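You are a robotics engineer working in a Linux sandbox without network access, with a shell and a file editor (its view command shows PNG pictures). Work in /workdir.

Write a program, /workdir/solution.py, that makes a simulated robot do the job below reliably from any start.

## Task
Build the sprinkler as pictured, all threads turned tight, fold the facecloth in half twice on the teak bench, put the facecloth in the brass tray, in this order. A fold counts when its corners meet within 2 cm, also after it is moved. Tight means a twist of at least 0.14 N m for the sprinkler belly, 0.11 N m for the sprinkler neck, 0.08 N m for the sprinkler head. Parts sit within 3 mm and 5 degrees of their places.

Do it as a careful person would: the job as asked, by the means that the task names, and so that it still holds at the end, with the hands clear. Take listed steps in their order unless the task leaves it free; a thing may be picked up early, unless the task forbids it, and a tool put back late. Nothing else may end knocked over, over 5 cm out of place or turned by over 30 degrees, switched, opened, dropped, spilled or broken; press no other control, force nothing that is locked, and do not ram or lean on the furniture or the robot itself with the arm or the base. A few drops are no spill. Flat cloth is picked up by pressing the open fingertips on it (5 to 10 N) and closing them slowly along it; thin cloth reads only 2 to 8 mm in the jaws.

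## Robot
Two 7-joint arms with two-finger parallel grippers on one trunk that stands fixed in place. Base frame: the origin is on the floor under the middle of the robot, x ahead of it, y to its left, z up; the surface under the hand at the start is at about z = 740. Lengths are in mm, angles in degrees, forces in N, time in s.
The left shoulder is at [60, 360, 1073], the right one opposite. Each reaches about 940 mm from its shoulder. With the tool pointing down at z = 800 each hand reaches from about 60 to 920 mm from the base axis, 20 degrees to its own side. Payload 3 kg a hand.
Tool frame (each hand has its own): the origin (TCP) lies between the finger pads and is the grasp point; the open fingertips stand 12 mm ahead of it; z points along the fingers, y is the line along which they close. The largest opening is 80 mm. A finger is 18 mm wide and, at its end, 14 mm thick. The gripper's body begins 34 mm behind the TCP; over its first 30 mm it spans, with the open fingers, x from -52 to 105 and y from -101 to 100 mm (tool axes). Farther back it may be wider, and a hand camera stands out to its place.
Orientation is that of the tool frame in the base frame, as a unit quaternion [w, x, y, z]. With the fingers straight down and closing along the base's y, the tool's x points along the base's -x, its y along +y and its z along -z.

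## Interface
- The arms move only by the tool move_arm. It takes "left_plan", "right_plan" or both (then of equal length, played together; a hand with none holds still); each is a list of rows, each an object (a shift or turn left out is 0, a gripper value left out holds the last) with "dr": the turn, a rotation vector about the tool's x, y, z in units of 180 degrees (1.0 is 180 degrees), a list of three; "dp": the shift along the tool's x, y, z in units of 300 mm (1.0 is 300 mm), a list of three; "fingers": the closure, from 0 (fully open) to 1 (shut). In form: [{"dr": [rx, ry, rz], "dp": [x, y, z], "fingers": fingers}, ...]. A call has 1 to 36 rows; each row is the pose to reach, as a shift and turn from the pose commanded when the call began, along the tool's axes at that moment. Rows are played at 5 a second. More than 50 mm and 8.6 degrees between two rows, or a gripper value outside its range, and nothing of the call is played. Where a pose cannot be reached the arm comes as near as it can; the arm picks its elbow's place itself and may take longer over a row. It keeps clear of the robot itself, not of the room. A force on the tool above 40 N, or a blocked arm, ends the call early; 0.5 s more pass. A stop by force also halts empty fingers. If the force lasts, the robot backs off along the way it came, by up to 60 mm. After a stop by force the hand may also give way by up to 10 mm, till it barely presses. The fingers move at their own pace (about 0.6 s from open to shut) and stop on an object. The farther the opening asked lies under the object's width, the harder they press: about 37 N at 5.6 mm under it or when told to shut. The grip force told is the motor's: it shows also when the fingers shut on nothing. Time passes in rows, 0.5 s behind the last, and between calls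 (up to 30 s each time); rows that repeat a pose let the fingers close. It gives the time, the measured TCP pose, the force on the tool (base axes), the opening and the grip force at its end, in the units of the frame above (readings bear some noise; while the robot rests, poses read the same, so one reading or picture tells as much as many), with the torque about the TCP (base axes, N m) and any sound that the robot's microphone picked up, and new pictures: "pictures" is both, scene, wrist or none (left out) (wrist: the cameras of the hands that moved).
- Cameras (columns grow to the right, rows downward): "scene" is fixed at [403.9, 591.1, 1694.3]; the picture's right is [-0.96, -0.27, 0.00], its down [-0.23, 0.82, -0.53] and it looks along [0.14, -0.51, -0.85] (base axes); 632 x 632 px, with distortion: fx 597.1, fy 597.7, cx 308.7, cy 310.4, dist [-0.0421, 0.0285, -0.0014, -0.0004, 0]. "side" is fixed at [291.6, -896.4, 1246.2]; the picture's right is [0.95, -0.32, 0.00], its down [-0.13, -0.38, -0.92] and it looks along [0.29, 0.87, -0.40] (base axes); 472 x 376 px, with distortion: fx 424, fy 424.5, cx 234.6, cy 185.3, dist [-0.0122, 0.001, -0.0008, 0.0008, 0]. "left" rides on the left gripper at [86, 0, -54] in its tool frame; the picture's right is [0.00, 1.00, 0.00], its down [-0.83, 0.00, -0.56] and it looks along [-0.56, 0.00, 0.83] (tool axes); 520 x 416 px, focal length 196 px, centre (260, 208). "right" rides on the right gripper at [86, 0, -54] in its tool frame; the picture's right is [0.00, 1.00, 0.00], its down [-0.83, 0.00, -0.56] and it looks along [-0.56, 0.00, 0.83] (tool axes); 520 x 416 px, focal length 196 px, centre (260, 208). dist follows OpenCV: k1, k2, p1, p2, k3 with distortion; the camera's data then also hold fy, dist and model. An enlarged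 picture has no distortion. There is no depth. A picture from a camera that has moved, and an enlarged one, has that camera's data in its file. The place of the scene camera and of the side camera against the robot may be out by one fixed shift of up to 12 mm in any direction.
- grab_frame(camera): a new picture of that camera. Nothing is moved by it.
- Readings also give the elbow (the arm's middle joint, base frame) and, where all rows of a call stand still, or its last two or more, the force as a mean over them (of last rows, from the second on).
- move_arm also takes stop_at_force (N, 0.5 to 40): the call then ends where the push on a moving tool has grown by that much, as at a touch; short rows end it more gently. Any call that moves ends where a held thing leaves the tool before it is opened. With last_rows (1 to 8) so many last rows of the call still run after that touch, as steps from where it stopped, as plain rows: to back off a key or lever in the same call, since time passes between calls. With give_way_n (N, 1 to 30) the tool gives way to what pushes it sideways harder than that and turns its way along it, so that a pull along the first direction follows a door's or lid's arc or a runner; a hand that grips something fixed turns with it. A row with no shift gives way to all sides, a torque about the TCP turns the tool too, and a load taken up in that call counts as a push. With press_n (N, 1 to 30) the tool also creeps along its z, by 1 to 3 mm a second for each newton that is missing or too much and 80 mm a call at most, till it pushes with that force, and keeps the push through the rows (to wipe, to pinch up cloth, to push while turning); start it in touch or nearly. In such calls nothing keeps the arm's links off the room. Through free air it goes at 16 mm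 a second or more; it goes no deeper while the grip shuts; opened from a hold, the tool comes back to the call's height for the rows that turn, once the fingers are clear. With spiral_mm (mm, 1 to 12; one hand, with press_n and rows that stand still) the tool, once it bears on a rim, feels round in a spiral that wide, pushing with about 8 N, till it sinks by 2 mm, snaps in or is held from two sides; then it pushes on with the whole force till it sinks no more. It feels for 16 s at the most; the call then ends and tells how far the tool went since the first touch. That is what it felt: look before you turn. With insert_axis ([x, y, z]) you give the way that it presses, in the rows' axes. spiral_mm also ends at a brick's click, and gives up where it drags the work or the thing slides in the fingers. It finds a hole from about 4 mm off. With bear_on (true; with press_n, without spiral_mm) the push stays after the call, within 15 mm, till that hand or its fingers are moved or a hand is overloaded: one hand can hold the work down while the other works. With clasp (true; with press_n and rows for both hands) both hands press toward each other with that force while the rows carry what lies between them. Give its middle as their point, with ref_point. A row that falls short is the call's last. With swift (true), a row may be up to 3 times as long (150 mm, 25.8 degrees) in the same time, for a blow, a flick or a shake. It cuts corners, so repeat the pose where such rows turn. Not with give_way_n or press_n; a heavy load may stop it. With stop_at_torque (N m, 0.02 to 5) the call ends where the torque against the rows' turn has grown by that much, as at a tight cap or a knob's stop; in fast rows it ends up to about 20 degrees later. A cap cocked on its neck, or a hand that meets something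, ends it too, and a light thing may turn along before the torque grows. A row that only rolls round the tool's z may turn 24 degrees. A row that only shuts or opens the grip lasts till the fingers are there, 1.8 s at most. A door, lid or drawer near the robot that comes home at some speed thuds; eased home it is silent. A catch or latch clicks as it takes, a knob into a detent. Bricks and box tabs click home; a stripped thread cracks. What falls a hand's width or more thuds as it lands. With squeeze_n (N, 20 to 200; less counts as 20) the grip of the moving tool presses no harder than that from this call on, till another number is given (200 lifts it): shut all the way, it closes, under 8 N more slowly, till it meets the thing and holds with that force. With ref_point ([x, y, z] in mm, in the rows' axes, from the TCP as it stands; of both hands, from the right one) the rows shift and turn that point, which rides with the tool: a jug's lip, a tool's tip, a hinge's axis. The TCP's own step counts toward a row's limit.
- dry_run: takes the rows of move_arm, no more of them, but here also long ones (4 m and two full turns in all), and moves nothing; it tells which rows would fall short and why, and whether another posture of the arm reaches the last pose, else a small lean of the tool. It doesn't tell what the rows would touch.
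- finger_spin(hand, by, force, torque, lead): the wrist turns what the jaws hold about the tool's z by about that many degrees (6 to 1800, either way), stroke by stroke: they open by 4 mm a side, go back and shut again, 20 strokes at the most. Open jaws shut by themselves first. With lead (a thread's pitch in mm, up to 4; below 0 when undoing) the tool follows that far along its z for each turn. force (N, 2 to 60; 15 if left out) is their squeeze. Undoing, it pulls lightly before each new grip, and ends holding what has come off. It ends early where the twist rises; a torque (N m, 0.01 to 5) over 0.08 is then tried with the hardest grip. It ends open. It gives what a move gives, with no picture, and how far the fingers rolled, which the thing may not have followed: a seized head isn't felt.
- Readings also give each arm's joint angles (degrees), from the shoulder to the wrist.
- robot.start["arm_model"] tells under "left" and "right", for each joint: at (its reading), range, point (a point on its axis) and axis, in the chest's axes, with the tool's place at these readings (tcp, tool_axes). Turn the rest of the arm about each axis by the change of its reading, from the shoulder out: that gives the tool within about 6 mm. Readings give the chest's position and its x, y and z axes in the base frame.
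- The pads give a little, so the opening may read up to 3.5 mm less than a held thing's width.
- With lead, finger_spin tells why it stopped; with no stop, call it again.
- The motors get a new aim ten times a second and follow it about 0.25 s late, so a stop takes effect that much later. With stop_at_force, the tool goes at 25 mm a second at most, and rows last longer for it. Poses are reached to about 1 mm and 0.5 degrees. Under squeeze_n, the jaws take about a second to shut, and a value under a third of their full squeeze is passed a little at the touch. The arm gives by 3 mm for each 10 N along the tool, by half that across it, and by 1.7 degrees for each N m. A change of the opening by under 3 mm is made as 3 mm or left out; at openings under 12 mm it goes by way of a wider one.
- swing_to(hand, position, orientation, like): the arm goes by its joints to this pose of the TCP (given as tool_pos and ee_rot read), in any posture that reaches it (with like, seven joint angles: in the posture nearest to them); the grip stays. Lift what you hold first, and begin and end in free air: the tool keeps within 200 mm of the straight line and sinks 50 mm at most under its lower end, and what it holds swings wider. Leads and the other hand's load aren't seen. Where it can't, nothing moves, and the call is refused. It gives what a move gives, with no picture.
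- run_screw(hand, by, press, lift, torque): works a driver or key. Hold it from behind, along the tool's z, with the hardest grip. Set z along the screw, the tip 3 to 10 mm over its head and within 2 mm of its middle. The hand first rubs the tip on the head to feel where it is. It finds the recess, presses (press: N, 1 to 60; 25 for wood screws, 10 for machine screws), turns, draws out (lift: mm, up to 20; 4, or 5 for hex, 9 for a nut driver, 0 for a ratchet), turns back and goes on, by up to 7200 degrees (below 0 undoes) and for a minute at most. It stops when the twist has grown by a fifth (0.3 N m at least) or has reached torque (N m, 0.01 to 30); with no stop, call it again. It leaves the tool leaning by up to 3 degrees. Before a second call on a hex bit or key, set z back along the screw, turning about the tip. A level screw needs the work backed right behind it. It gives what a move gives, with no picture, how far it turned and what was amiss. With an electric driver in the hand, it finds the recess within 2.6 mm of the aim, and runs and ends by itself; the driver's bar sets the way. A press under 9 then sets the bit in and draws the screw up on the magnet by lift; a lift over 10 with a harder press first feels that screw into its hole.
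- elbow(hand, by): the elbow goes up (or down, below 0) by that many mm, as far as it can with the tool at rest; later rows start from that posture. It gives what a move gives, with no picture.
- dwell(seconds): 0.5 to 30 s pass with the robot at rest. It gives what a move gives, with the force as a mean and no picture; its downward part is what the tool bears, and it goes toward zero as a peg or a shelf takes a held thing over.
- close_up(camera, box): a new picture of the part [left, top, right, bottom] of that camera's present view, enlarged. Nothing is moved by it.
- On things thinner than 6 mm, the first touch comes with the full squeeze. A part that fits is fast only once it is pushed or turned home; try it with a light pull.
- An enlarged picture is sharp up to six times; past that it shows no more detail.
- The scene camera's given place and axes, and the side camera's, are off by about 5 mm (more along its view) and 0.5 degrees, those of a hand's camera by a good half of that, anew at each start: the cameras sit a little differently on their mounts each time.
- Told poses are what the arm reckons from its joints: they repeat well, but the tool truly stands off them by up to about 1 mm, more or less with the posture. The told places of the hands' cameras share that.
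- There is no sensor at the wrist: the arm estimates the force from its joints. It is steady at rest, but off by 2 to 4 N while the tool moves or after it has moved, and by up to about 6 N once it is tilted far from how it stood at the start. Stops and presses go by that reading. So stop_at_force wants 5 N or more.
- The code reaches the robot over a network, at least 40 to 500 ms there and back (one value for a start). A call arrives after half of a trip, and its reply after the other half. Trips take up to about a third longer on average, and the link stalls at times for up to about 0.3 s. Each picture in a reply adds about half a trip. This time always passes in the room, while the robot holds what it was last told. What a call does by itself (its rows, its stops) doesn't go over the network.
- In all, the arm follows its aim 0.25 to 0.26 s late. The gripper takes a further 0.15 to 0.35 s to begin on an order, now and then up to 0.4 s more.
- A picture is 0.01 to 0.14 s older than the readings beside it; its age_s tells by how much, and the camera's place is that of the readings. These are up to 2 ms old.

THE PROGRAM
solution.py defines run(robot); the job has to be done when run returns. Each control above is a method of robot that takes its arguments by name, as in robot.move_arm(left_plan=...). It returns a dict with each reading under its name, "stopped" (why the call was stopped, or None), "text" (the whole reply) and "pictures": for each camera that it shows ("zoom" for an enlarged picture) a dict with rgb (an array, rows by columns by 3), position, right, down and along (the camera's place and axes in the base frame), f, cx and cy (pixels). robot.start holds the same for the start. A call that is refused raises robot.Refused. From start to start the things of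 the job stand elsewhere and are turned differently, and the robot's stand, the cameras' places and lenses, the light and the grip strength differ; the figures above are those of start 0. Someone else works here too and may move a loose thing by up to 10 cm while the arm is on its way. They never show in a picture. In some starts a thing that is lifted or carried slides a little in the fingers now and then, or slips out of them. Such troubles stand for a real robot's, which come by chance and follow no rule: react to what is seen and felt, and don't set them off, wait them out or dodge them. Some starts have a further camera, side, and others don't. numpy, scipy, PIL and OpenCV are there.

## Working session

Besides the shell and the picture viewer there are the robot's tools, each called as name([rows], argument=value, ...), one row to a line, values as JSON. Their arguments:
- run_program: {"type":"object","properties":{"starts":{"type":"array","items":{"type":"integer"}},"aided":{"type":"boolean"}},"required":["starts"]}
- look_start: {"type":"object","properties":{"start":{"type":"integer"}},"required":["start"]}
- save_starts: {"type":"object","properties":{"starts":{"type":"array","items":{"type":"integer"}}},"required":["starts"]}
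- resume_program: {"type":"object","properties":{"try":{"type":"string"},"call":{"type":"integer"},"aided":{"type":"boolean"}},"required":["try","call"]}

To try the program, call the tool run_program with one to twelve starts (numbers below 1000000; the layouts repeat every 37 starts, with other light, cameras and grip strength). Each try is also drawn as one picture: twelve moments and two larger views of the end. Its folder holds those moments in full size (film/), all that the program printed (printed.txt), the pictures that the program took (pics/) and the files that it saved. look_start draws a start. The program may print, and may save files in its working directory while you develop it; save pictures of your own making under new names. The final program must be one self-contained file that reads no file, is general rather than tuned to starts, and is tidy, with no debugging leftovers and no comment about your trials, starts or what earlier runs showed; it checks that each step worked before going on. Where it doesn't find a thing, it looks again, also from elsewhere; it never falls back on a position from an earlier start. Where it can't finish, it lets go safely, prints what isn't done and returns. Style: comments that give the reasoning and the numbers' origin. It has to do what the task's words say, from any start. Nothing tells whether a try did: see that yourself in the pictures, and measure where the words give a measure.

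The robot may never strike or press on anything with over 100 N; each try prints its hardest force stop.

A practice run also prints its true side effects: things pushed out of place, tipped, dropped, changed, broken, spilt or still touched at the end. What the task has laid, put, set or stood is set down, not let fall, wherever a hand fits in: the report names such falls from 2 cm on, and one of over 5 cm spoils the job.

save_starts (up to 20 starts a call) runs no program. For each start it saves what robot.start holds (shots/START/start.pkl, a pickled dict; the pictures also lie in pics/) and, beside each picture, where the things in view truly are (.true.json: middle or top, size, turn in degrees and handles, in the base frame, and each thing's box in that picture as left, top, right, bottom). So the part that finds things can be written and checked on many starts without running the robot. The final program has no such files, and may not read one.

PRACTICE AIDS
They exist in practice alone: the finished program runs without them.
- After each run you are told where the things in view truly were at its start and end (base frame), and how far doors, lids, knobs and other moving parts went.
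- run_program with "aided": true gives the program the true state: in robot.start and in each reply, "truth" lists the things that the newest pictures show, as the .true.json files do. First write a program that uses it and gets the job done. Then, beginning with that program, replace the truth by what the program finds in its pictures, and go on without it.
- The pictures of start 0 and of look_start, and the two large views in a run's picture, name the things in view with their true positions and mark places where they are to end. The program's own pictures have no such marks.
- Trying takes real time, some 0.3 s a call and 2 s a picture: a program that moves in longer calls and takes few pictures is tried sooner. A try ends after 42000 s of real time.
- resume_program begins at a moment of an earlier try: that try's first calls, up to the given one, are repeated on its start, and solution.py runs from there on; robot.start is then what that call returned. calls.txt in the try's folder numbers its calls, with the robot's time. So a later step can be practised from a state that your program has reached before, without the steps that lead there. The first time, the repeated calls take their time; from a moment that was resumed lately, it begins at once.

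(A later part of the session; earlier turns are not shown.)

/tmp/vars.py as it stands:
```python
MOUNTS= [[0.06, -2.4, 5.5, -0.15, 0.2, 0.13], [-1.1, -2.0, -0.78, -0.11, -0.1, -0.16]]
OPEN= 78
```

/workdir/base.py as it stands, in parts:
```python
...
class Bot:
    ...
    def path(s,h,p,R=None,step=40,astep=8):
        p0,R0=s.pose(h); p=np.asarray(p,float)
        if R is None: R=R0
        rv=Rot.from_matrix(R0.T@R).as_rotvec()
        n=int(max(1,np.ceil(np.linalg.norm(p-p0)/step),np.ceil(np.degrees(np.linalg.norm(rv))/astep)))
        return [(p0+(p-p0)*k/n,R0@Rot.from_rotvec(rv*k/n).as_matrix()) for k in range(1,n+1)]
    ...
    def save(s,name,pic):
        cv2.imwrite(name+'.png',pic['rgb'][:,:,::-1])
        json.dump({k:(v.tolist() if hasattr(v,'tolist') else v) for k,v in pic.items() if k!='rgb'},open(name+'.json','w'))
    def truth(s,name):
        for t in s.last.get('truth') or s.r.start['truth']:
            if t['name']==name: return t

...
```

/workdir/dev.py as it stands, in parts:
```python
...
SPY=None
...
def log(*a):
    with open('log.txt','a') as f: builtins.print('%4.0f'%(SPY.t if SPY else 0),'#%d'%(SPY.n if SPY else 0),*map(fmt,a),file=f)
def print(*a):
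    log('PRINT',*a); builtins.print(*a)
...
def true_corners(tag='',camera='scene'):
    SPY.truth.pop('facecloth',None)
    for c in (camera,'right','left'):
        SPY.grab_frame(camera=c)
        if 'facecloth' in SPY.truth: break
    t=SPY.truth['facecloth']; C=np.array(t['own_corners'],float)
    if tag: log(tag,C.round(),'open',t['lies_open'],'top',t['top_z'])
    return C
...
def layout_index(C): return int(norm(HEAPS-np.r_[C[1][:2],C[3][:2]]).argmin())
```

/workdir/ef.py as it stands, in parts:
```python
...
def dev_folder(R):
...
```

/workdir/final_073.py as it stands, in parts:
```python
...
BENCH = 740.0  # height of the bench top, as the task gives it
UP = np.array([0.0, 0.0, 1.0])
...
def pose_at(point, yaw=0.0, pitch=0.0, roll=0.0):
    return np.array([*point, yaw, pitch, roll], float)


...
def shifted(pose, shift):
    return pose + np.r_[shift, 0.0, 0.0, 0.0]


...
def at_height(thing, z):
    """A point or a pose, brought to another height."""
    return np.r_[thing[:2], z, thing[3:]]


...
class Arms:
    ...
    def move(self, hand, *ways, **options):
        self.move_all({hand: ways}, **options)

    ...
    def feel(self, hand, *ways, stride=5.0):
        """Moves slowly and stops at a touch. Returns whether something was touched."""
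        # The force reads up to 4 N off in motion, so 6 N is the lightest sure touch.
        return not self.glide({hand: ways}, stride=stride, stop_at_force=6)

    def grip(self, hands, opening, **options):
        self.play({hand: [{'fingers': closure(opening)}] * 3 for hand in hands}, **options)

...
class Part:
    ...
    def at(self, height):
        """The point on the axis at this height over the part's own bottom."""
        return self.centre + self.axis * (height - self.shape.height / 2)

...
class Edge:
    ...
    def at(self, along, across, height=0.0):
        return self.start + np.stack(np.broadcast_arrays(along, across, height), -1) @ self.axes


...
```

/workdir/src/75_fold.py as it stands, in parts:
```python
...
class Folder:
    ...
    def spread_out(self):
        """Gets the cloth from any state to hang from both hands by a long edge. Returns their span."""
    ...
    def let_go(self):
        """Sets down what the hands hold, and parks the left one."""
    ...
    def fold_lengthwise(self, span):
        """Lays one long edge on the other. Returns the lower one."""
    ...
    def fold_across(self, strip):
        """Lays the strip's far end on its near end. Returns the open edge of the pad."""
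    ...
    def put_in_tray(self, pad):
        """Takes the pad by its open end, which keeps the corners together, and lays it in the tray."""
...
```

```bash
cd /workdir && for s in 165 174 183 148; do echo == $s; grep -E "   T " runs/066_start$s/log.txt | tail -14 | cut -c1-150; done
```

```text
== 165
1879 #868    T tail [[399 2 3] [391 135 12] [-5 155 10] [1 1 3]] max 433 open 0.77 top 26
1923 #882    T tail [[397 99 118] [397 3 5] [-1 3 3] [5 103 120]] max 410 open 0.52 top 134
1928 #884    T laid [[381 38 18] [396 3 9] [-1 3 3] [-5 21 17]] max 401 open 0.5 top 33
1966 #892    T piece [[381 -2 11] [396 2 5] [-1 3 3] [-3 -6 7]] max 400 open 0.51 top 23
1982 #898    T scooped [[359 -6 30] [361 4 6] [2 0 3] [0 -9 7]] max 361 open 0.49 top 30
1988 #900    T arch [[186 -5 159] [193 3 134] [2 0 3] [0 -9 7]] max 193 open 0.31 top 159
2001 #906    T piece [[-6 -6 16] [4 2 32] [1 4 3] [-2 -5 8]] max 13 open 0.27 top 37
2008 #912    T corners [[-1 -2 16] [9 6 32] [7 8 3] [3 -1 8]] max 13 open 0.27 top 37
2020 #919    T piece [[-1 -2 16] [9 6 32] [7 8 3] [3 -1 8]] max 13 open 0.27 top 37
2033 #924    T scooped [[54 -0 20] [35 4 54] [61 10 14] [58 2 19]] max 27 open 0.23 top 57
2036 #927    T lifted [[111 2 137] [93 4 172] [119 10 131] [115 3 137]] max 27 open 0.14 top 175
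2059 #936    T piece [[6 13 28] [6 21 45] [7 17 7] [17 13 14]] max 13 open 0.26 top 45
2070 #942    T piece [[8 9 24] [10 14 39] [12 11 7] [14 12 13]] max 8 open 0.26 top 45
2076 #948    T corners [[5 7 24] [8 12 39] [9 9 7] [12 10 13]] max 8 open 0.26 top 45
== 174
3201 #1468    T tail [[-13 142 3] [-0 4 6] [396 2 7] [369 173 9]] max 433 open 0.74 top 29
3242 #1482    T tail [[2 2 3] [23 118 122] [398 128 132] [397 1 3]] max 416 open 0.56 top 137
3246 #1484    T laid [[2 2 3] [4 23 18] [370 40 29] [397 1 3]] max 395 open 0.51 top 34
3260 #1490    T piece [[2 2 3] [-1 -2 7] [367 5 15] [397 1 3]] max 398 open 0.52 top 30
3279 #1496    T scooped [[4 1 3] [1 -4 8] [361 6 8] [364 5 9]] max 363 open 0.49 top 27
3283 #1498    T arch [[4 1 3] [1 -4 8] [191 6 137] [193 6 141]] max 193 open 0.32 top 154
3296 #1504    T piece [[3 8 3] [0 3 8] [5 5 21] [-2 5 27]] max 6 open 0.26 top 40
3301 #1510    T corners [[8 7 3] [6 2 8] [11 4 21] [4 4 27]] max 6 open 0.26 top 40
3312 #1517    T piece [[8 7 3] [6 2 8] [11 4 21] [4 4 27]] max 6 open 0.26 top 40
3324 #1522    T scooped [[61 9 13] [58 3 22] [49 9 36] [40 10 40]] max 21 open 0.22 top 63
3327 #1525    T lifted [[118 10 132] [114 3 141] [106 10 155] [97 11 158]] max 21 open 0.13 top 181
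3347 #1534    T piece [[2 9 7] [-6 12 11] [2 19 20] [5 11 27]] max 11 open 0.26 top 40
3356 #1540    T piece [[0 -0 7] [-7 3 11] [-1 11 19] [2 2 26]] max 11 open 0.26 top 40
3361 #1546    T corners [[1 -2 7] [-6 1 11] [0 9 19] [3 0 26]] max 11 open 0.26 top 40
== 183
1266 #618    T tail [[396 163 9] [395 3 8] [0 3 6] [-2 162 8]] max 428 open 0.79 top 22
1303 #632    T tail [[397 3 3] [391 118 119] [5 111 121] [0 2 3]] max 408 open 0.54 top 135
1308 #634    T laid [[401 7 3] [376 40 15] [-4 21 17] [0 2 3]] max 405 open 0.51 top 30
1322 #640    T piece [[399 7 3] [380 4 9] [-1 5 11] [1 1 3]] max 400 open 0.52 top 21
1336 #646    T scooped [[360 6 8] [359 7 32] [3 2 10] [7 -2 3]] max 357 open 0.49 top 32
1342 #648    T arch [[193 7 133] [189 8 156] [3 2 10] [7 -2 3]] max 190 open 0.31 top 156
1360 #654    T piece [[-5 6 25] [-7 4 13] [-0 5 8] [4 6 3]] max 11 open 0.26 top 42
1367 #660    T corners [[3 2 25] [1 0 13] [8 1 8] [12 2 3]] max 11 open 0.26 top 42
1379 #667    T piece [[3 2 25] [1 0 13] [8 1 8] [12 2 3]] max 11 open 0.26 top 42
1396 #672    T scooped [[39 -1 55] [54 1 25] [57 4 21] [59 5 12]] max 22 open 0.23 top 58
1399 #675    T lifted [[96 -0 173] [112 3 143] [115 4 139] [118 7 130]] max 22 open 0.14 top 176
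1422 #684    T piece [[-0 18 29] [-4 14 19] [-6 18 11] [0 12 7]] max 9 open 0.26 top 41
1433 #690    T piece [[2 6 27] [-1 3 17] [-4 6 12] [3 0 7]] max 9 open 0.26 top 40
1441 #696    T corners [[2 3 27] [-1 0 17] [-4 3 12] [3 -3 7]] max 9 open 0.26 top 40
== 148
1349 #672    T tail [[396 1 3] [390 108 13] [-6 86 7] [-1 -0 5]] max 411 open 0.66 top 18
1389 #686    T tail [[394 103 118] [397 4 9] [-0 2 3] [4 102 117]] max 407 open 0.52 top 133
1394 #688    T laid [[376 37 17] [397 5 11] [-0 2 3] [-5 20 12]] max 403 open 0.51 top 32
1413 #694    T piece [[380 1 10] [398 3 6] [-0 2 3] [-4 -2 8]] max 401 open 0.52 top 21
1432 #700    T scooped [[358 -1 27] [361 7 10] [4 -1 3] [1 -6 8]] max 360 open 0.49 top 35
1437 #702    T arch [[191 -1 152] [195 7 136] [4 -1 3] [1 -6 8]] max 194 open 0.31 top 161
1449 #708    T piece [[-6 -1 16] [3 3 33] [3 5 3] [-1 0 8]] max 11 open 0.27 top 37
1455 #714    T corners [[-3 1 16] [6 5 33] [6 7 3] [2 2 8]] max 11 open 0.27 top 37
1466 #721    T piece [[-3 1 16] [6 5 33] [6 7 3] [2 2 8]] max 11 open 0.27 top 37
1478 #726    T scooped [[56 2 16] [38 2 53] [61 10 14] [58 4 13]] max 24 open 0.23 top 57
1482 #729    T lifted [[114 3 133] [95 2 170] [119 11 131] [117 6 130]] max 25 open 0.13 top 174
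1503 #738    T piece [[-8 23 15] [-4 22 27] [0 23 7] [-9 27 10]] max 10 open 0.25 top 42
1512 #744    T piece [[-5 6 16] [-1 6 25] [4 7 7] [-6 11 9]] max 11 open 0.25 top 41
1518 #750    T corners [[-4 4 16] [0 4 25] [5 5 7] [-5 9 9]] max 11 open 0.25 top 41
```

```bash
cd /workdir && ls runs/063_start31/pics | tail -30; cat tools/p.py | head -30
```

```text
599_right.json
599_right.png
602_zoom.json
602_zoom.png
603_right.json
603_right.png
608_right.json
608_right.png
611_zoom.json
611_zoom.png
612_right.json
612_right.png
617_right.json
617_right.png
620_zoom.json
620_zoom.png
621_right.json
621_right.png
626_right.json
626_right.png
629_zoom.json
629_zoom.png
630_right.json
630_right.png
636_right.json
636_right.png
639_zoom.json
639_zoom.png
640_right.json
640_right.png
# p.py cols w h run:call[~k0~k1][,call...] ...  newest picture at or before that call (k0..k1 = neighbours) -> v/a.png
import pickle,glob,os,cv2,numpy as np,sys
cols,W,H=map(int,sys.argv[1:4]); ims=[]
for a in sys.argv[4:]:
    run,rest=a.split(':'); d=glob.glob(f'/workdir/runs/{run}')[0]; sh=pickle.load(open(d+'/shots.pkl','rb'))
    fs=sorted([f for f in glob.glob(d+'/pics/*.png') if not os.path.basename(f).startswith('000_')],key=lambda f:int(os.path.basename(f).split('_')[0]))[-len(sh):]
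    for t in rest.split(','):
        call,*k=map(int,t.split('~')); i0=([j for j,s in enumerate(sh) if s[0]<=call] or [0])[-1]
        for i in range(i0+(k[0] if k else 0),i0+(k[1] if k else 0)+1):
            c=np.zeros((H,W,3),np.uint8)
            if 0<=i<len(fs):
                im=cv2.imread(fs[i]); s=min(W/im.shape[1],H/im.shape[0]); r=cv2.resize(im,None,fx=s,fy=s,interpolation=cv2.INTER_AREA if s<1 else cv2.INTER_CUBIC)[:H,:W]; c[:r.shape[0],:r.shape[1]]=r
                cv2.putText(c,f'{os.path.basename(d).replace("start","")} #{sh[i][0]}',(3,12),0,0.42,(0,255,255),1)
            ims.append(c)
while len(ims)%cols: ims.append(ims[0]*0)
cv2.imwrite('/workdir/v/a.png',np.vstack([np.hstack(ims[i:i+cols]) for i in range(0,len(ims),cols)]))
```

```bash
cd /workdir && python3 - <<'E'
from PIL import Image, ImageDraw
import glob,os
fs=['runs/063_start31/pics/%d_zoom.png'%k for k in (602,639)]
for s in (224,254,233):
    z=sorted(glob.glob(f'runs/073_start{s}/pics/*_zoom.png'),key=lambda f:int(os.path.basename(f).split('_')[0]))
    fs+=z[-3:-1]
z=sorted(glob.glob(f'runs/066_start165/pics/*_zoom.png'),key=lambda f:int(os.path.basename(f).split('_')[0]))
fs+=z[-3:-2]
W=Image.new('RGB',(1560,1248))
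for i,f in enumerate(fs):
    im=Image.open(f).convert('RGB'); im.thumbnail((520,416)); ImageDraw.Draw(im).text((4,4),f[5:],fill='yellow'); W.paste(im,(520*(i%3),416*(i//3)))
W.save('v/a.png')
E
```

```text
(no output)
```

View /workdir/v/a.png

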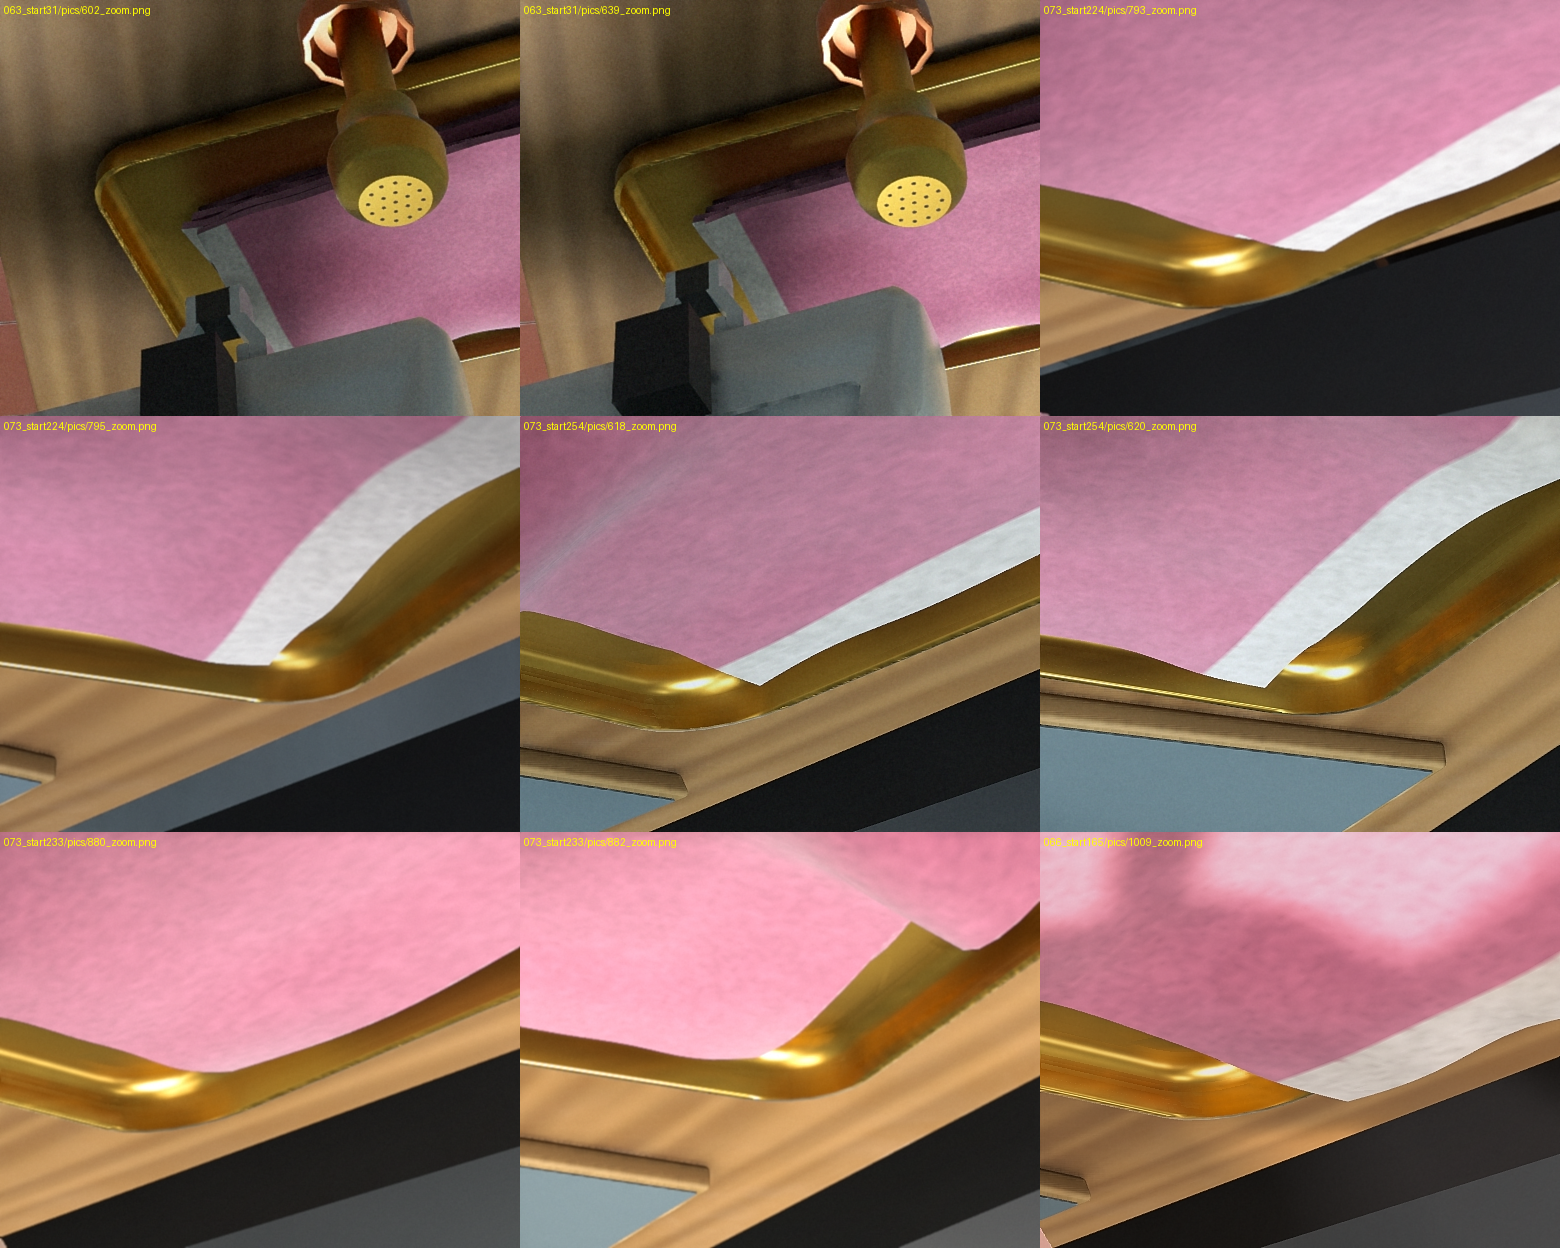

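```bash
cd /workdir && grep -n "def pat_corners" -A12 src/75_fold.py && grep -n "def fold_across" -A26 src/75_fold.py && cat mk.sh && cat > e32.py <<'E'
MOST_SPREAD=99
def state(F,pad,tag):
    C=true_corners('','right')
    if tag=='laid': F.order=np.argsort(C[:,2])
    C=C[F.order]; D=(C-pad.start)@pad.axes.T
    log('S %-14s'%tag,D.round(),'dz',C[3,2]-C[0,2],'2D',spatial.distance.pdist(C[:,:2]).max(),'3D',spatial.distance.pdist(C).max(),'top',SPY.truth['facecloth']['top_z']-BENCH)
def pats(F,pad,fl,spots,push=6):
    A=F.arms
    for a,b in spots:
        p=pose_at(pad.at(a,b,fl+65),pad.yaw+90)
        A.move('right',p,opening=0); A.feel('right',at_height(p,BENCH+fl+27),stride=4); A.grip(['right'],0,press_n=push)
        A.move('right',p,stride=10)
def stroke(F,pad,fl,a,b,h,h1=None):
    A=F.arms; p=pose_at(pad.at(*a,fl+12+h),pad.yaw+90); q=pose_at(pad.at(*b,fl+12+(h1 or h)),pad.yaw+90)
    A.move('right',shifted(p,UP*35),opening=0); A.move('right',p,stride=8); A.move('right',q,stride=6); A.move('right',shifted(q,UP*40),stride=10)
MOVES={
 'pat':lambda F,p,f:pats(F,p,f,[(14,14)]),
 'pat30':lambda F,p,f:pats(F,p,f,[(30,30)]),
 'ring':lambda F,p,f:pats(F,p,f,[(60,14),(50,50),(14,60)]),
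 'far':lambda F,p,f:pats(F,p,f,[(14,115),(170,14),(170,115)]),
 'tip':lambda F,p,f:pats(F,p,f,[(0,0)],12),
 'diag21':lambda F,p,f:stroke(F,p,f,(60,60),(0,0),21),
 'diag17':lambda F,p,f:stroke(F,p,f,(60,60),(0,0),17),
 'along19':lambda F,p,f:stroke(F,p,f,(100,16),(0,16),19),
 'across19':lambda F,p,f:stroke(F,p,f,(16,90),(16,0),19),
 'short14':lambda F,p,f:stroke(F,p,f,(22,22),(17,17),15),
}
ORDERS=[['pat','ring','far','pat','diag21','diag17'],['diag21','pat','diag17','tip'],['along19','across19','pat','short14'],['tip','pat30','pat','across19','along19']]
def experiment(F,pad,fl,k):
    state(F,pad,'laid')
    for m in ORDERS[k%4]: MOVES[m](F,pad,fl); state(F,pad,m)
@guarded
def run(R):
    F=dev_folder(R); n=0; k=layout_index(true_corners())
    F.pat_corners=lambda pad,fl: experiment(F,pad,fl,k+1+2*n)
    for F.attempt in range(7):
        try:
            pad=F.fold_across(F.fold_lengthwise(F.spread_out()))
            log('BENCH'); experiment(F,pad,0,k+2*n); log('TRAY')
            F.put_in_tray(pad); log('DONE'); n+=1
        except Mishap as m: print('Facecloth:',m)
        if n==2 or SPY.t>900: break
    F.let_go()
E
./mk.sh src/*.py dev.py ef.py e32.py
```

```text
559:    def pat_corners(self, pad, floor):
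560-        """Presses the corners down with the shut fingers: the jaws have left them curled up."""
561-        arms, pose = self.arms, pose_at(pad.at(FROM_CORNER, FROM_CORNER, floor + 70), pad.yaw + 90)
562-        arms.move('right', pose, opening=0)
563-        arms.feel('right', at_height(pose, BENCH + floor + FOURFOLD.pile + 10), stride=4)
564-        arms.grip(['right'], 0, press_n=6)
565-        arms.move('right', pose, stride=10)
492:    def fold_across(self, strip):
493-        """Lays the strip's far end on its near end. Returns the open edge of the pad."""
494-        outline = self.inspect(strip, 2)
495-        overhang = (strip.start - outline.at(outline.length, 0)) @ strip.axes[1]
496-        check(overhang < 14, 'its upper layer lay askew')
497-        self.arms.swing('right', ELBOW_OUT)
498-        self.scoop_up(DOUBLE, strip, strip.length - DOUBLE.inset, NEAR_FINGER)
499-        # The end goes over in an arch, a little lower than would pull at the fold.
500-        self.arms.move('right', DOUBLE.pose(strip, strip.length - DOUBLE.inset - 15, 48, NEAR_FINGER),
501-                       DOUBLE.pose(strip, strip.length / 2, 138, FAR_FINGER, tilt=0), stride=12)
502-        probe('arch', strip)
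503-        # What the upper layer overhangs at the far end is shared out between the two sides.
504-        pad = Edge(*strip.at([0, CLOTH_LONG / 2], 0.6 * overhang - 5))
505-        self.arms.move('right', DOUBLE.pose(pad, 62, 63, FAR_FINGER, tilt=0), stride=12)
506-        check(self.holds('right'), 'it slipped from the hand')
507-        # The jaws hold the last 32 mm, and open just over the four layers.
508-        self.let_down(DOUBLE, DOUBLE.poses(pad, 32, 22, FAR_FINGER, tilt=0))
509-        pad = self.inspect(pad, 4)
510-        self.check_corners(pad, 0, strip.at(1, 1))  # the lowest corner is drawn that far in
511-        return pad
512-
513-    def find_tray(self):
514-        layout = self.room.layout
515-        self.go('right', pose_at(at_height(layout.tray.centre, 1060) + [0, -80, 0], 70), WIDE_OPEN)
516-        layout.tray = find_tray([self.eyes.whole('right')])
517-        probe('tray', layout.tray)
518-        return layout.tray
#!/bin/bash
# mk.sh part1.py part2.py ... -> solution.py
cat "$@" > /workdir/solution.py
```

run_program(starts=[0,5,2,11,32,17], aided=true)

```text
start 0: the program ran to its end; ended at 989 s after 409 calls; force stops 0; side effects: none; picture: runs/074_start0/film.png
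truly, at the start (base frame, mm): sprinkler foot middle [561.0, 246.0, 769.0], turned -93.0 degrees; sieve thimble middle [386.0, 296.0, 752.0], turned -10.0 degrees; petal collar middle [432.0, 211.0, 755.0], turned 95.0 degrees; sprinkler belly middle [661.0, 228.0, 776.0], turned -63.0 degrees; sprinkler neck middle [553.0, 377.0, 804.0], turned -93.0 degrees; sprinkler head middle [491.0, 414.0, 763.0], turned 14.0 degrees; facecloth middle [634.0, -340.0, 760.0], its own corners [[616.0, -240.0, 772.0], [704.0, -246.0, 743.0], [710.0, -295.0, 743.0], [515.0, -354.0, 746.0]], 29% lying open; teak bench top [733.0, 178.0, 740.0], turned -90.0 degrees; towel tray top [544.0, -3.0, 744.0], turned -78.0 degrees; sprinkler board middle [544.0, 309.0, 745.0], turned -93.0 degrees; brass tray middle [544.0, -3.0, 749.0], turned -78.0 degrees; sprinkler leaflet middle [873.0, 217.0, 873.0], turned -99.0 degrees
truly, at the end (base frame, mm): sprinkler foot middle [561.0, 246.0, 769.0], turned -93.0 degrees; sieve thimble middle [386.0, 296.0, 752.0], turned -10.0 degrees; petal collar middle [432.0, 211.0, 755.0], turned 95.0 degrees; sprinkler belly middle [661.0, 228.0, 776.0], turned -63.0 degrees; sprinkler neck middle [553.0, 377.0, 804.0], turned -93.0 degrees; sprinkler head middle [491.0, 414.0, 763.0], turned 14.0 degrees; facecloth middle [424.0, -214.0, 752.0], its own corners [[362.0, -107.0, 755.0], [373.0, -110.0, 763.0], [370.0, -121.0, 743.0], [375.0, -110.0, 747.0]], 27% lying open; teak bench top [733.0, 178.0, 740.0], turned -90.0 degrees; towel tray top [544.0, -3.0, 744.0], turned -78.0 degrees; sprinkler board middle [544.0, 309.0, 745.0], turned -93.0 degrees; sprinkler leaflet middle [873.0, 217.0, 873.0], turned -99.0 degrees; brass tray middle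 [544.0, -3.0, 749.0], turned -78.0 degrees
Facecloth: a part of it had turned over
Facecloth: its halves fell the wrong way round
Facecloth: a part of it had turned over

start 5: the program ran to its end; ended at 1016 s after 439 calls; force stops 0; side effects: none; picture: runs/074_start5/film.png
truly, at the start (base frame, mm): sprinkler foot middle [505.0, 362.0, 769.0], turned -36.0 degrees; sieve thimble middle [390.0, 397.0, 762.0], turned -58.0 degrees; petal collar middle [365.0, 320.0, 755.0], turned 34.0 degrees; sprinkler belly middle [569.0, 269.0, 776.0], turned 14.0 degrees; sprinkler neck middle [384.0, 253.0, 761.0], turned 13.0 degrees; sprinkler head middle [302.0, 299.0, 763.0], turned -170.0 degrees; facecloth middle [597.0, -373.0, 760.0], its own corners [[558.0, -281.0, 775.0], [651.0, -269.0, 743.0], [641.0, -330.0, 765.0], [481.0, -411.0, 747.0]], 30% lying open; teak bench top [633.0, 178.0, 740.0], turned -90.0 degrees; towel tray top [452.0, 57.0, 744.0], turned -87.0 degrees; sprinkler leaflet middle [764.0, 133.0, 873.0], turned -81.0 degrees; sprinkler board middle [438.0, 307.0, 745.0], turned -90.0 degrees; brass tray middle [452.0, 57.0, 749.0], turned -87.0 degrees
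truly, at the end (base frame, mm): sprinkler foot middle [505.0, 362.0, 769.0], turned -36.0 degrees; sieve thimble middle [390.0, 397.0, 762.0], turned -58.0 degrees; petal collar middle [365.0, 320.0, 755.0], turned 34.0 degrees; sprinkler belly middle [569.0, 269.0, 776.0], turned 14.0 degrees; sprinkler neck middle [384.0, 253.0, 761.0], turned 13.0 degrees; sprinkler head middle [302.0, 299.0, 763.0], turned -170.0 degrees; facecloth middle [484.0, -375.0, 750.0], its own corners [[277.0, -260.0, 746.0], [489.0, -218.0, 745.0], [682.0, -529.0, 749.0], [513.0, -374.0, 743.0]], 44% lying open; teak bench top [633.0, 178.0, 740.0], turned -90.0 degrees; towel tray top [452.0, 57.0, 744.0], turned -87.0 degrees; sprinkler board middle [438.0, 307.0, 745.0], turned -90.0 degrees; sprinkler leaflet middle [764.0, 133.0, 873.0], turned -81.0 degrees
Facecloth: a part of it had turned over
Facecloth: its halves fell the wrong way round
Facecloth: a part of it had turned over
Facecloth: no third corner was seen

start 2: the program ran to its end; ended at 965 s after 381 calls; force stops 0; side effects: none; picture: runs/074_start2/film.png
truly, at the start (base frame, mm): sprinkler foot middle [518.0, 261.0, 769.0], turned 10.0 degrees; sieve thimble middle [394.0, 394.0, 762.0], turned 51.0 degrees; petal collar middle [397.0, 349.0, 755.0], turned -93.0 degrees; sprinkler belly middle [638.0, 362.0, 786.0], turned -90.0 degrees; sprinkler neck middle [660.0, 236.0, 761.0], turned -8.0 degrees; sprinkler head middle [472.0, 376.0, 763.0], turned -154.0 degrees; facecloth middle [687.0, -294.0, 759.0], its own corners [[634.0, -196.0, 760.0], [725.0, -187.0, 743.0], [728.0, -241.0, 753.0], [582.0, -333.0, 750.0]], 28% lying open; teak bench top [733.0, 178.0, 740.0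], turned -90.0 degrees; towel tray top [535.0, 10.0, 744.0], turned -75.0 degrees; sprinkler board middle [538.0, 307.0, 745.0], turned -90.0 degrees; brass tray middle [535.0, 10.0, 749.0], turned -75.0 degrees
truly, at the end (base frame, mm): sprinkler foot middle [518.0, 261.0, 769.0], turned 10.0 degrees; sieve thimble middle [394.0, 394.0, 762.0], turned 51.0 degrees; petal collar middle [397.0, 349.0, 755.0], turned -93.0 degrees; sprinkler belly middle [638.0, 362.0, 786.0], turned -90.0 degrees; sprinkler neck middle [660.0, 236.0, 761.0], turned -8.0 degrees; sprinkler head middle [472.0, 376.0, 763.0], turned -154.0 degrees; facecloth middle [427.0, 34.0, 765.0], its own corners [[377.0, 53.0, 767.0], [345.0, 86.0, 743.0], [349.0, 103.0, 763.0], [351.0, 112.0, 769.0]], 23% lying open; teak bench top [733.0, 178.0, 740.0], turned -90.0 degrees; towel tray top [535.0, 10.0, 744.0], turned -75.0 degrees; brass tray middle [535.0, 10.0, 749.0], turned -75.0 degrees; sprinkler board middle [538.0, 307.0, 745.0], turned -90.0 degrees; sprinkler leaflet middle [877.0, 190.0, 873.0], turned -76.0 degrees
Facecloth: a part of it had turned over
Facecloth: its layers did not match

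start 11: the program ran to its end; ended at 582 s after 291 calls; force stops 0; side effects: none; picture: runs/074_start11/film.png
truly, at the start (base frame, mm): sprinkler foot middle [416.0, 247.0, 769.0], turned 89.0 degrees; sieve thimble middle [275.0, 377.0, 749.0], turned 77.0 degrees; petal collar middle [345.0, 300.0, 755.0], turned 78.0 degrees; sprinkler belly middle [560.0, 372.0, 776.0], turned 62.0 degrees; sprinkler neck middle [486.0, 349.0, 761.0], turned 49.0 degrees; sprinkler head middle [248.0, 256.0, 753.0], turned -29.0 degrees; facecloth middle [504.0, -325.0, 761.0], its own corners [[499.0, -218.0, 770.0], [587.0, -252.0, 743.0], [562.0, -296.0, 749.0], [380.0, -331.0, 747.0]], 26% lying open; teak bench top [633.0, 178.0, 740.0], turned -90.0 degrees; towel tray top [452.0, -3.0, 744.0], turned -86.0 degrees; sprinkler board middle [438.0, 307.0, 745.0], turned -90.0 degrees; sprinkler leaflet middle [791.0, 184.0, 873.0], turned -91.0 degrees; brass tray middle [452.0, -3.0, 749.0], turned -86.0 degrees
truly, at the end (base frame, mm): sprinkler foot middle [416.0, 247.0, 769.0], turned 89.0 degrees; sieve thimble middle [275.0, 377.0, 749.0], turned 77.0 degrees; petal collar middle [345.0, 300.0, 755.0], turned 78.0 degrees; sprinkler belly middle [560.0, 372.0, 776.0], turned 62.0 degrees; sprinkler neck middle [486.0, 349.0, 761.0], turned 49.0 degrees; sprinkler head middle [248.0, 256.0, 753.0], turned -29.0 degrees; facecloth middle [375.0, 55.0, 759.0], its own corners [[295.0, 142.0, 748.0], [292.0, 108.0, 743.0], [308.0, 99.0, 751.0], [306.0, 97.0, 746.0]], 26% lying open; teak bench top [633.0, 178.0, 740.0], turned -90.0 degrees; towel tray top [442.0, 7.0, 744.0], turned -87.0 degrees; brass tray middle [442.0, 7.0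, 749.0], turned -87.0 degrees; sprinkler board middle [438.0, 307.0, 745.0], turned -90.0 degrees; sprinkler leaflet middle [791.0, 184.0, 873.0], turned -91.0 degrees
Facecloth: a part of it had turned over
Facecloth: it lies too near the tray's rim
Facecloth: it lies too near the tray's rim
Facecloth: it lies too near the tray's rim
Facecloth: it lies too near the tray's rim
Facecloth: it lies too near the tray's rim
Facecloth: it lies too near the tray's rim

start 32: the program ran to its end; ended at 1001 s after 410 calls; force stops 0; side effects: none; picture: runs/074_start32/film.png
truly, at the start (base frame, mm): sprinkler foot middle [497.0, 190.0, 769.0], turned 62.0 degrees; sieve thimble middle [395.0, 361.0, 762.0], turned -160.0 degrees; petal collar middle [339.0, 168.0, 755.0], turned 40.0 degrees; sprinkler belly middle [525.0, 286.0, 776.0], turned -98.0 degrees; sprinkler neck middle [441.0, 327.0, 804.0], turned -94.0 degrees; sprinkler head middle [351.0, 282.0, 763.0], turned -100.0 degrees; facecloth middle [569.0, -425.0, 760.0], its own corners [[542.0, -322.0, 761.0], [627.0, -328.0, 743.0], [614.0, -379.0, 750.0], [454.0, -451.0, 750.0]], 27% lying open; teak bench top [633.0, 128.0, 740.0], turned -90.0 degrees; towel tray top [453.0, -14.0, 744.0], turned -98.0 degrees; sprinkler leaflet middle [782.0, 193.0, 873.0], turned -93.0 degrees; sprinkler board middle [431.0, 260.0, 745.0], turned -94.0 degrees; brass tray middle [453.0, -14.0, 749.0], turned -98.0 degrees
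truly, at the end (base frame, mm): sprinkler foot middle [497.0, 190.0, 769.0], turned 62.0 degrees; sieve thimble middle [395.0, 361.0, 762.0], turned -160.0 degrees; petal collar middle [339.0, 168.0, 755.0], turned 40.0 degrees; sprinkler belly middle [525.0, 286.0, 776.0], turned -98.0 degrees; sprinkler neck middle [441.0, 327.0, 804.0], turned -94.0 degrees; sprinkler head middle [351.0, 282.0, 763.0], turned -100.0 degrees; facecloth middle [493.0, -416.0, 751.0], its own corners [[702.0, -546.0, 752.0], [590.0, -377.0, 747.0], [282.0, -301.0, 743.0], [492.0, -258.0, 744.0]], 44% lying open; teak bench top [633.0, 128.0, 740.0], turned -90.0 degrees; towel tray top [453.0, -14.0, 744.0], turned -98.0 degrees; sprinkler leaflet middle [782.0, 193.0, 873.0], turned -93.0 degrees; sprinkler board middle [431.0, 260.0, 745.0], turned -94.0 degrees
Facecloth: a part of it had turned over
Facecloth: its upper layer lay askew
Facecloth: no corner trailed
Facecloth: its halves fell the wrong way round

start 17: the program ran to its end; ended at 1021 s after 451 calls; force stops 0; side effects: none; picture: runs/074_start17/film.png
truly, at the start (base frame, mm): sprinkler foot middle [434.0, 276.0, 769.0], turned -169.0 degrees; sieve thimble middle [298.0, 382.0, 762.0], turned 33.0 degrees; petal collar middle [345.0, 207.0, 755.0], turned -79.0 degrees; sprinkler belly middle [559.0, 296.0, 776.0], turned 7.0 degrees; sprinkler neck middle [386.0, 351.0, 761.0], turned -120.0 degrees; sprinkler head middle [318.0, 286.0, 763.0], turned 87.0 degrees; facecloth middle [543.0, -314.0, 761.0], its own corners [[511.0, -201.0, 767.0], [609.0, -222.0, 743.0], [596.0, -263.0, 750.0], [429.0, -343.0, 747.0]], 27% lying open; teak bench top [633.0, 178.0, 740.0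], turned -90.0 degrees; towel tray top [463.0, 32.0, 744.0], turned -87.0 degrees; sprinkler board middle [438.0, 307.0, 745.0], turned -90.0 degrees; brass tray middle [463.0, 32.0, 749.0], turned -87.0 degrees; sprinkler leaflet middle [786.0, 249.0, 873.0], turned -90.0 degrees
truly, at the end (base frame, mm): sprinkler foot middle [434.0, 276.0, 769.0], turned -169.0 degrees; sieve thimble middle [298.0, 382.0, 762.0], turned 33.0 degrees; petal collar middle [345.0, 207.0, 755.0], turned -79.0 degrees; sprinkler belly middle [559.0, 296.0, 776.0], turned 7.0 degrees; sprinkler neck middle [386.0, 351.0, 761.0], turned -120.0 degrees; sprinkler head middle [318.0, 286.0, 763.0], turned 87.0 degrees; facecloth middle [605.0, -243.0, 756.0], its own corners [[739.0, -283.0, 790.0], [782.0, -238.0, 744.0], [627.0, -238.0, 743.0], [388.0, -189.0, 743.0]], 35% lying open; teak bench top [633.0, 178.0, 740.0], turned -90.0 degrees; towel tray top [463.0, 32.0, 744.0], turned -87.0 degrees; sprinkler leaflet middle [786.0, 249.0, 873.0], turned -90.0 degrees; sprinkler board middle [438.0, 307.0, 745.0], turned -90.0 degrees
Facecloth: a part of it had turned over
Facecloth: stopped in row 3 (right hand): the held thing left the tool; the commanded pose is now the measured one
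Facecloth: no third corner was seen
Facecloth: it did not hang by a corner
Facecloth: it did not hang by a corner
Facecloth: its edge did not come to lie straight
Facecloth: its edge did not come to lie straight
```

```bash
cd /workdir; for s in 0 5 2 11 32 17; do echo == $s; grep -E " S |BENCH|TRAY|PRINT|DONE" runs/074_start$s/log.txt | grep -v "too near" | cut -c6-130 | sed 's/   */ /g'; done
```

```text
== 0
#106 BENCH
#107 S laid [[7 3 3] [5 -1 8] [-3 -2 18] [7 3 24]] dz 21 2D 11.3 3D 21 top 35
#112 S pat [[7 3 3] [5 -1 8] [-3 -2 17] [8 3 24]] dz 21 2D 12 3D 21 top 35
#125 S ring [[7 3 3] [5 -1 8] [-3 -2 17] [8 1 25]] dz 22 2D 10.8 3D 22 top 34
#138 S far [[7 3 3] [5 -1 8] [-3 -2 17] [8 0 25]] dz 22 2D 11.2 3D 22.2 top 27
#143 S pat [[7 3 3] [5 -1 8] [-3 -2 17] [8 0 25]] dz 22 2D 11.2 3D 22.2 top 26
#148 S diag21 [[7 3 3] [5 -1 8] [-3 -2 16] [6 -4 25]] dz 22 2D 10.6 3D 23.1 top 25
#153 S diag17 [[-44 -60 3] [-46 -64 8] [-53 -65 16] [-43 -67 25]] dz 22 2D 10 3D 23 top 26
#153 TRAY
#161 PRINT Facecloth: a part of it had turned over
#227 PRINT Facecloth: its halves fell the wrong way round
#351 BENCH
#352 S laid [[10 7 3] [9 -5 7] [-4 -2 16] [5 4 29]] dz 26 2D 16.4 3D 26.6 top 41
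#357 S pat [[10 7 3] [9 -5 7] [-4 -3 16] [4 3 26]] dz 23 2D 17.2 3D 24.1 top 40
#370 S ring [[9 8 3] [8 -4 7] [-5 -1 16] [4 3 25]] dz 22 2D 16.4 3D 23 top 40
#383 S far [[9 8 3] [8 -4 7] [-5 -1 16] [7 1 25]] dz 22 2D 16.4 3D 23.1 top 31
#388 S pat [[9 8 3] [8 -4 7] [-5 -1 16] [7 1 24]] dz 21 2D 16.4 3D 22.1 top 31
#393 S diag21 [[8 6 3] [7 -7 7] [-6 -4 15] [4 -6 23]] dz 20 2D 17.2 3D 23.3 top 29
#398 S diag17 [[-43 -57 3] [-42 -69 7] [-55 -67 15] [-44 -68 23]] dz 20 2D 16.1 3D 23 top 28
#398 TRAY
#405 PRINT Facecloth: a part of it had turned over
== 5
#131 BENCH
#132 S laid [[13 4 3] [10 -5 8] [-1 -0 14] [8 7 30]] dz 27 2D 15 3D 27.7 top 41
#137 S diag21 [[13 4 3] [10 -5 8] [-2 -0 15] [3 0 24]] dz 21 2D 15.8 3D 23.5 top 34
#142 S pat [[13 4 3] [10 -5 8] [-2 -0 15] [4 -0 25]] dz 22 2D 15.8 3D 24.1 top 34
#147 S diag17 [[-40 -56 3] [-43 -66 8] [-55 -61 15] [-48 -62 25]] dz 22 2D 15.6 3D 23.9 top 34
#152 S tip [[-40 -56 3] [-43 -66 8] [-55 -60 15] [-47 -61 25]] dz 22 2D 15 3D 23.6 top 34
#152 TRAY
#159 PRINT Facecloth: a part of it had turned over
#216 PRINT Facecloth: its halves fell the wrong way round
#349 BENCH
#350 S laid [[13 7 3] [7 1 7] [1 2 20] [9 9 33]] dz 30 2D 12.8 3D 30.4 top 39
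#355 S diag21 [[13 7 3] [7 1 8] [1 1 16] [6 3 27]] dz 24 2D 13.5 3D 25.5 top 32
#360 S pat [[13 7 3] [7 1 8] [1 2 16] [6 3 27]] dz 24 2D 12.8 3D 25.5 top 32
#365 S diag17 [[-41 -54 3] [-46 -61 8] [-52 -61 16] [-47 -60 26]] dz 23 2D 13.5 3D 24.4 top 31
#370 S tip [[-41 -54 3] [-46 -61 8] [-52 -61 16] [-47 -60 26]] dz 23 2D 13.5 3D 24.4 top 31
#370 TRAY
#377 PRINT Facecloth: a part of it had turned over
#433 PRINT Facecloth: no third corner was seen
== 2
#130 BENCH
#131 S laid [[5 6 3] [4 -2 8] [-7 4 15] [3 4 28]] dz 25 2D 13.2 3D 25.2 top 36
#136 S along19 [[-69 50 -1] [-73 43 4] [-81 54 11] [-74 49 28]] dz 29 2D 13.6 3D 29.6 top 31
#141 S across19 [[-64 -23 3] [-67 -31 8] [-75 -23 14] [-59 -45 28]] dz 25 2D 27.5 3D 33.6 top 38
#146 S pat [[-64 -23 3] [-67 -31 8] [-75 -23 14] [-59 -46 28]] dz 25 2D 28 3D 34.2 top 37
#151 S short14 [[-66 -28 3] [-69 -37 8] [-78 -30 14] [-60 -52 27]] dz 24 2D 28.3 3D 33.8 top 37
#151 TRAY
#158 PRINT Facecloth: a part of it had turned over
#304 BENCH
#305 S laid [[8 8 3] [4 1 7] [1 5 18] [3 4 30]] dz 27 2D 7.3 3D 27.7 top 32
#310 S along19 [[-48 43 3] [-53 39 7] [-55 44 18] [-58 44 29]] dz 26 2D 10.2 3D 27.9 top 32
#315 S across19 [[-26 -47 3] [-29 -54 7] [-32 -50 17] [-30 -57 28]] dz 25 2D 11 3D 27.3 top 34
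#320 S pat [[-26 -47 3] [-29 -54 7] [-32 -50 17] [-30 -58 28]] dz 25 2D 12 3D 27.7 top 34
#325 S short14 [[-26 -51 3] [-30 -57 7] [-33 -55 17] [-30 -62 27]] dz 24 2D 12 3D 26.9 top 33
#325 TRAY
#350 S laid [[1 4 7] [-7 7 8] [5 7 19] [10 -1 25]] dz 18 2D 19.2 3D 25.7 top 38
#355 S tip [[1 4 7] [-9 9 7] [3 7 18] [8 -1 24]] dz 17 2D 19.8 3D 26.1 top 38
#360 S pat30 [[-0 4 7] [-9 8 7] [3 7 19] [7 -2 24]] dz 17 2D 18.4 3D 25 top 38
#365 S pat [[-0 3 7] [-9 8 8] [3 7 19] [7 -3 24]] dz 17 2D 19.1 3D 24.9 top 38
#370 S across19 [[12 -20 15] [13 -59 18] [29 -69 38] [37 -76 43]] dz 28 2D 61 3D 67.1 top 54
#375 S along19 [[-46 -5 27] [-70 -45 3] [-62 -61 23] [-58 -69 29]] dz 2 2D 64.5 3D 64.5 top 55
#377 PRINT Facecloth: its layers did not match
== 11
#116 BENCH
#117 S laid [[14 12 3] [10 7 8] [-4 9 15] [11 4 24]] dz 21 2D 17.5 3D 22.8 top 34
#122 S tip [[14 13 3] [9 9 8] [-4 9 14] [9 1 21]] dz 18 2D 18 3D 22.2 top 33
#127 S pat30 [[14 13 3] [9 8 8] [-4 9 14] [9 1 22]] dz 19 2D 18 3D 23 top 33
#132 S pat [[14 13 3] [10 7 8] [-4 8 14] [9 1 21]] dz 18 2D 18.6 3D 22.2 top 33
#137 S across19 [[48 -51 3] [46 -58 8] [35 -63 14] [50 -67 22]] dz 19 2D 18.4 3D 25.2 top 33
#142 S along19 [[-4 -45 3] [-6 -52 8] [-19 -56 14] [-18 -57 21]] dz 18 2D 18.9 3D 26.1 top 34
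#142 TRAY
#167 S laid [[4 5 7] [8 2 12] [-3 2 15] [9 1 26]] dz 19 2D 12.2 3D 20.3 top 41
#172 S pat [[4 5 7] [8 2 12] [-4 2 15] [9 -0 26]] dz 19 2D 13.3 3D 20.5 top 41
#185 S ring [[4 5 7] [8 2 12] [-4 2 15] [8 0 26]] dz 19 2D 12.2 3D 20 top 40
#198 S far [[3 6 7] [7 3 12] [-4 3 15] [8 0 26]] dz 19 2D 12.4 3D 20.5 top 40
#203 S pat [[3 6 7] [7 3 12] [-4 3 15] [8 0 26]] dz 19 2D 12.4 3D 20.5 top 40
#208 S diag21 [[-18 -18 7] [-13 -19 13] [-27 -17 17] [-25 -37 37]] dz 30 2D 21.6 3D 36.2 top 38
#213 S diag17 [[-38 -30 6] [-37 -30 12] [-55 -35 3] [-57 -71 7]] dz 1 2D 46.1 3D 46.3 top 48
#215 PRINT Facecloth: a part of it had turned over
== 32
#131 BENCH
#132 S laid [[9 6 3] [5 -3 7] [-2 -4 13] [3 5 27]] dz 24 2D 14.8 3D 24.7 top 41
#137 S pat [[10 6 3] [6 -4 7] [-1 -4 13] [3 4 24]] dz 21 2D 14.8 3D 22.2 top 41
#150 S ring [[10 6 3] [6 -4 7] [-1 -3 13] [3 4 23]] dz 20 2D 13.9 3D 21.3 top 40
#163 S far [[10 6 3] [6 -4 7] [-2 -3 13] [3 3 23]] dz 20 2D 14.4 3D 21.2 top 31
#168 S pat [[9 6 3] [5 -3 7] [-2 -3 13] [3 3 23]] dz 20 2D 13.9 3D 21 top 31
#173 S diag21 [[8 4 3] [4 -5 7] [-4 -4 13] [1 -4 23]] dz 20 2D 14.4 3D 22.7 top 28
#178 S diag17 [[-45 -56 3] [-47 -66 7] [-55 -67 13] [-49 -65 22]] dz 19 2D 14.3 3D 21.5 top 28
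#178 TRAY
#185 PRINT Facecloth: a part of it had turned over
#304 PRINT Facecloth: its upper layer lay askew
#345 PRINT Facecloth: no corner trailed
#404 PRINT Facecloth: its halves fell the wrong way round
== 17
#110 BENCH
#111 S laid [[12 7 3] [8 1 8] [-2 3 16] [12 2 23]] dz 20 2D 14.2 3D 20.7 top 31
#116 S diag21 [[13 8 3] [8 1 8] [-2 3 16] [9 -1 22]] dz 19 2D 15.6 3D 21.5 top 28
#121 S pat [[13 8 3] [8 1 8] [-2 3 16] [8 -1 23]] dz 20 2D 15.6 3D 22.4 top 29
#126 S diag17 [[-43 -53 3] [-48 -60 8] [-57 -60 15] [-46 -62 23]] dz 20 2D 15.6 3D 22.4 top 28
#131 S tip [[-43 -53 3] [-48 -60 8] [-57 -60 15] [-46 -62 23]] dz 20 2D 15.6 3D 22.4 top 28
#131 TRAY
#138 PRINT Facecloth: a part of it had turned over
#155 PRINT Facecloth: stopped in row 3 (right hand): the held thing left the tool; the commanded pose is now the measured one
#210 PRINT Facecloth: no third corner was seen
#253 PRINT Facecloth: it did not hang by a corner
#278 PRINT Facecloth: it did not hang by a corner
#352 PRINT Facecloth: its edge did not come to lie straight
#445 PRINT Facecloth: its edge did not come to lie straight
```

```bash
cd /workdir; grep -l Traceback runs/0[67]*/log.txt; grep -E "mount" runs/074_start11/log.txt runs/074_start2/log.txt | head; tail -12 runs/074_start11/log.txt | cut -c1-160; grep -n "> 40" src/75_fold.py; cat tools/mk24.sh
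```

```text
runs/074_start11/log.txt:  16 #12   mount right [1.6 -0.83 3.9] [0.11 0.16 0.25] 0.6
runs/074_start2/log.txt:  18 #12   mount right [-0.81 -0.42 -1.6] [0.01 -0.07 -0.02] 0.6
 514 #258    tray err [1.5 1.5] 0
 517 #260   heap 12288 [194 -617 740] -180 -0 reach 0
 534 #265   pinched right 40 z 30.6 w 0 lean 0
 542 #268 PRINT Facecloth: it lies too near the tray's rim
 549 #273    tray err [1.5 1.5] 0
 553 #275   unwound [6.7 -4.3 -6.5 120.2 -0.5 63.7 0.4] [589.5 -360.3 1093.6 -0 -0.46 0]
 555 #277   heap 12395 [194 -617 740] -180 0 reach 0
 560 #278 PRINT Facecloth: it lies too near the tray's rim
 567 #283    tray err [1.5 1.5] 0
 571 #285   unwound [4.2 -4.5 -4 120.5 -0.6 63.5 0.5] [588.6 -360.5 1093.8 -0.11 -0.46 -0.23]
 573 #287   heap 12315 [194 -617 740] -180 -0 reach 0
 579 #288 PRINT Facecloth: it lies too near the tray's rim
231:        level = np.abs(self.room.layout.tray.outside(points)) > 40
#!/bin/bash
# mk24.sh RUNDIR OPEN
cd /workdir
python3 - "$1" "$2" > /tmp/vars.py <<'P'
import sys,re
M=[[float(x) if x not in('-','') else 0 for g in re.findall(r'\[([^\]]*)\]',l)[:2] for x in g.split(' ')] for l in open(f'runs/{sys.argv[1]}/log.txt') if ' mount ' in l]
print('MOUNTS=',M[-2:]); print('OPEN=',sys.argv[2])
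P
./mk.sh src/*.py dev.py ef.py /tmp/vars.py ${3:-e24.py}
```

```bash
cd /workdir && python3 tools/p.py 2 620 500 074_start11:235 074_start2:377
```

```text
(no output)
```

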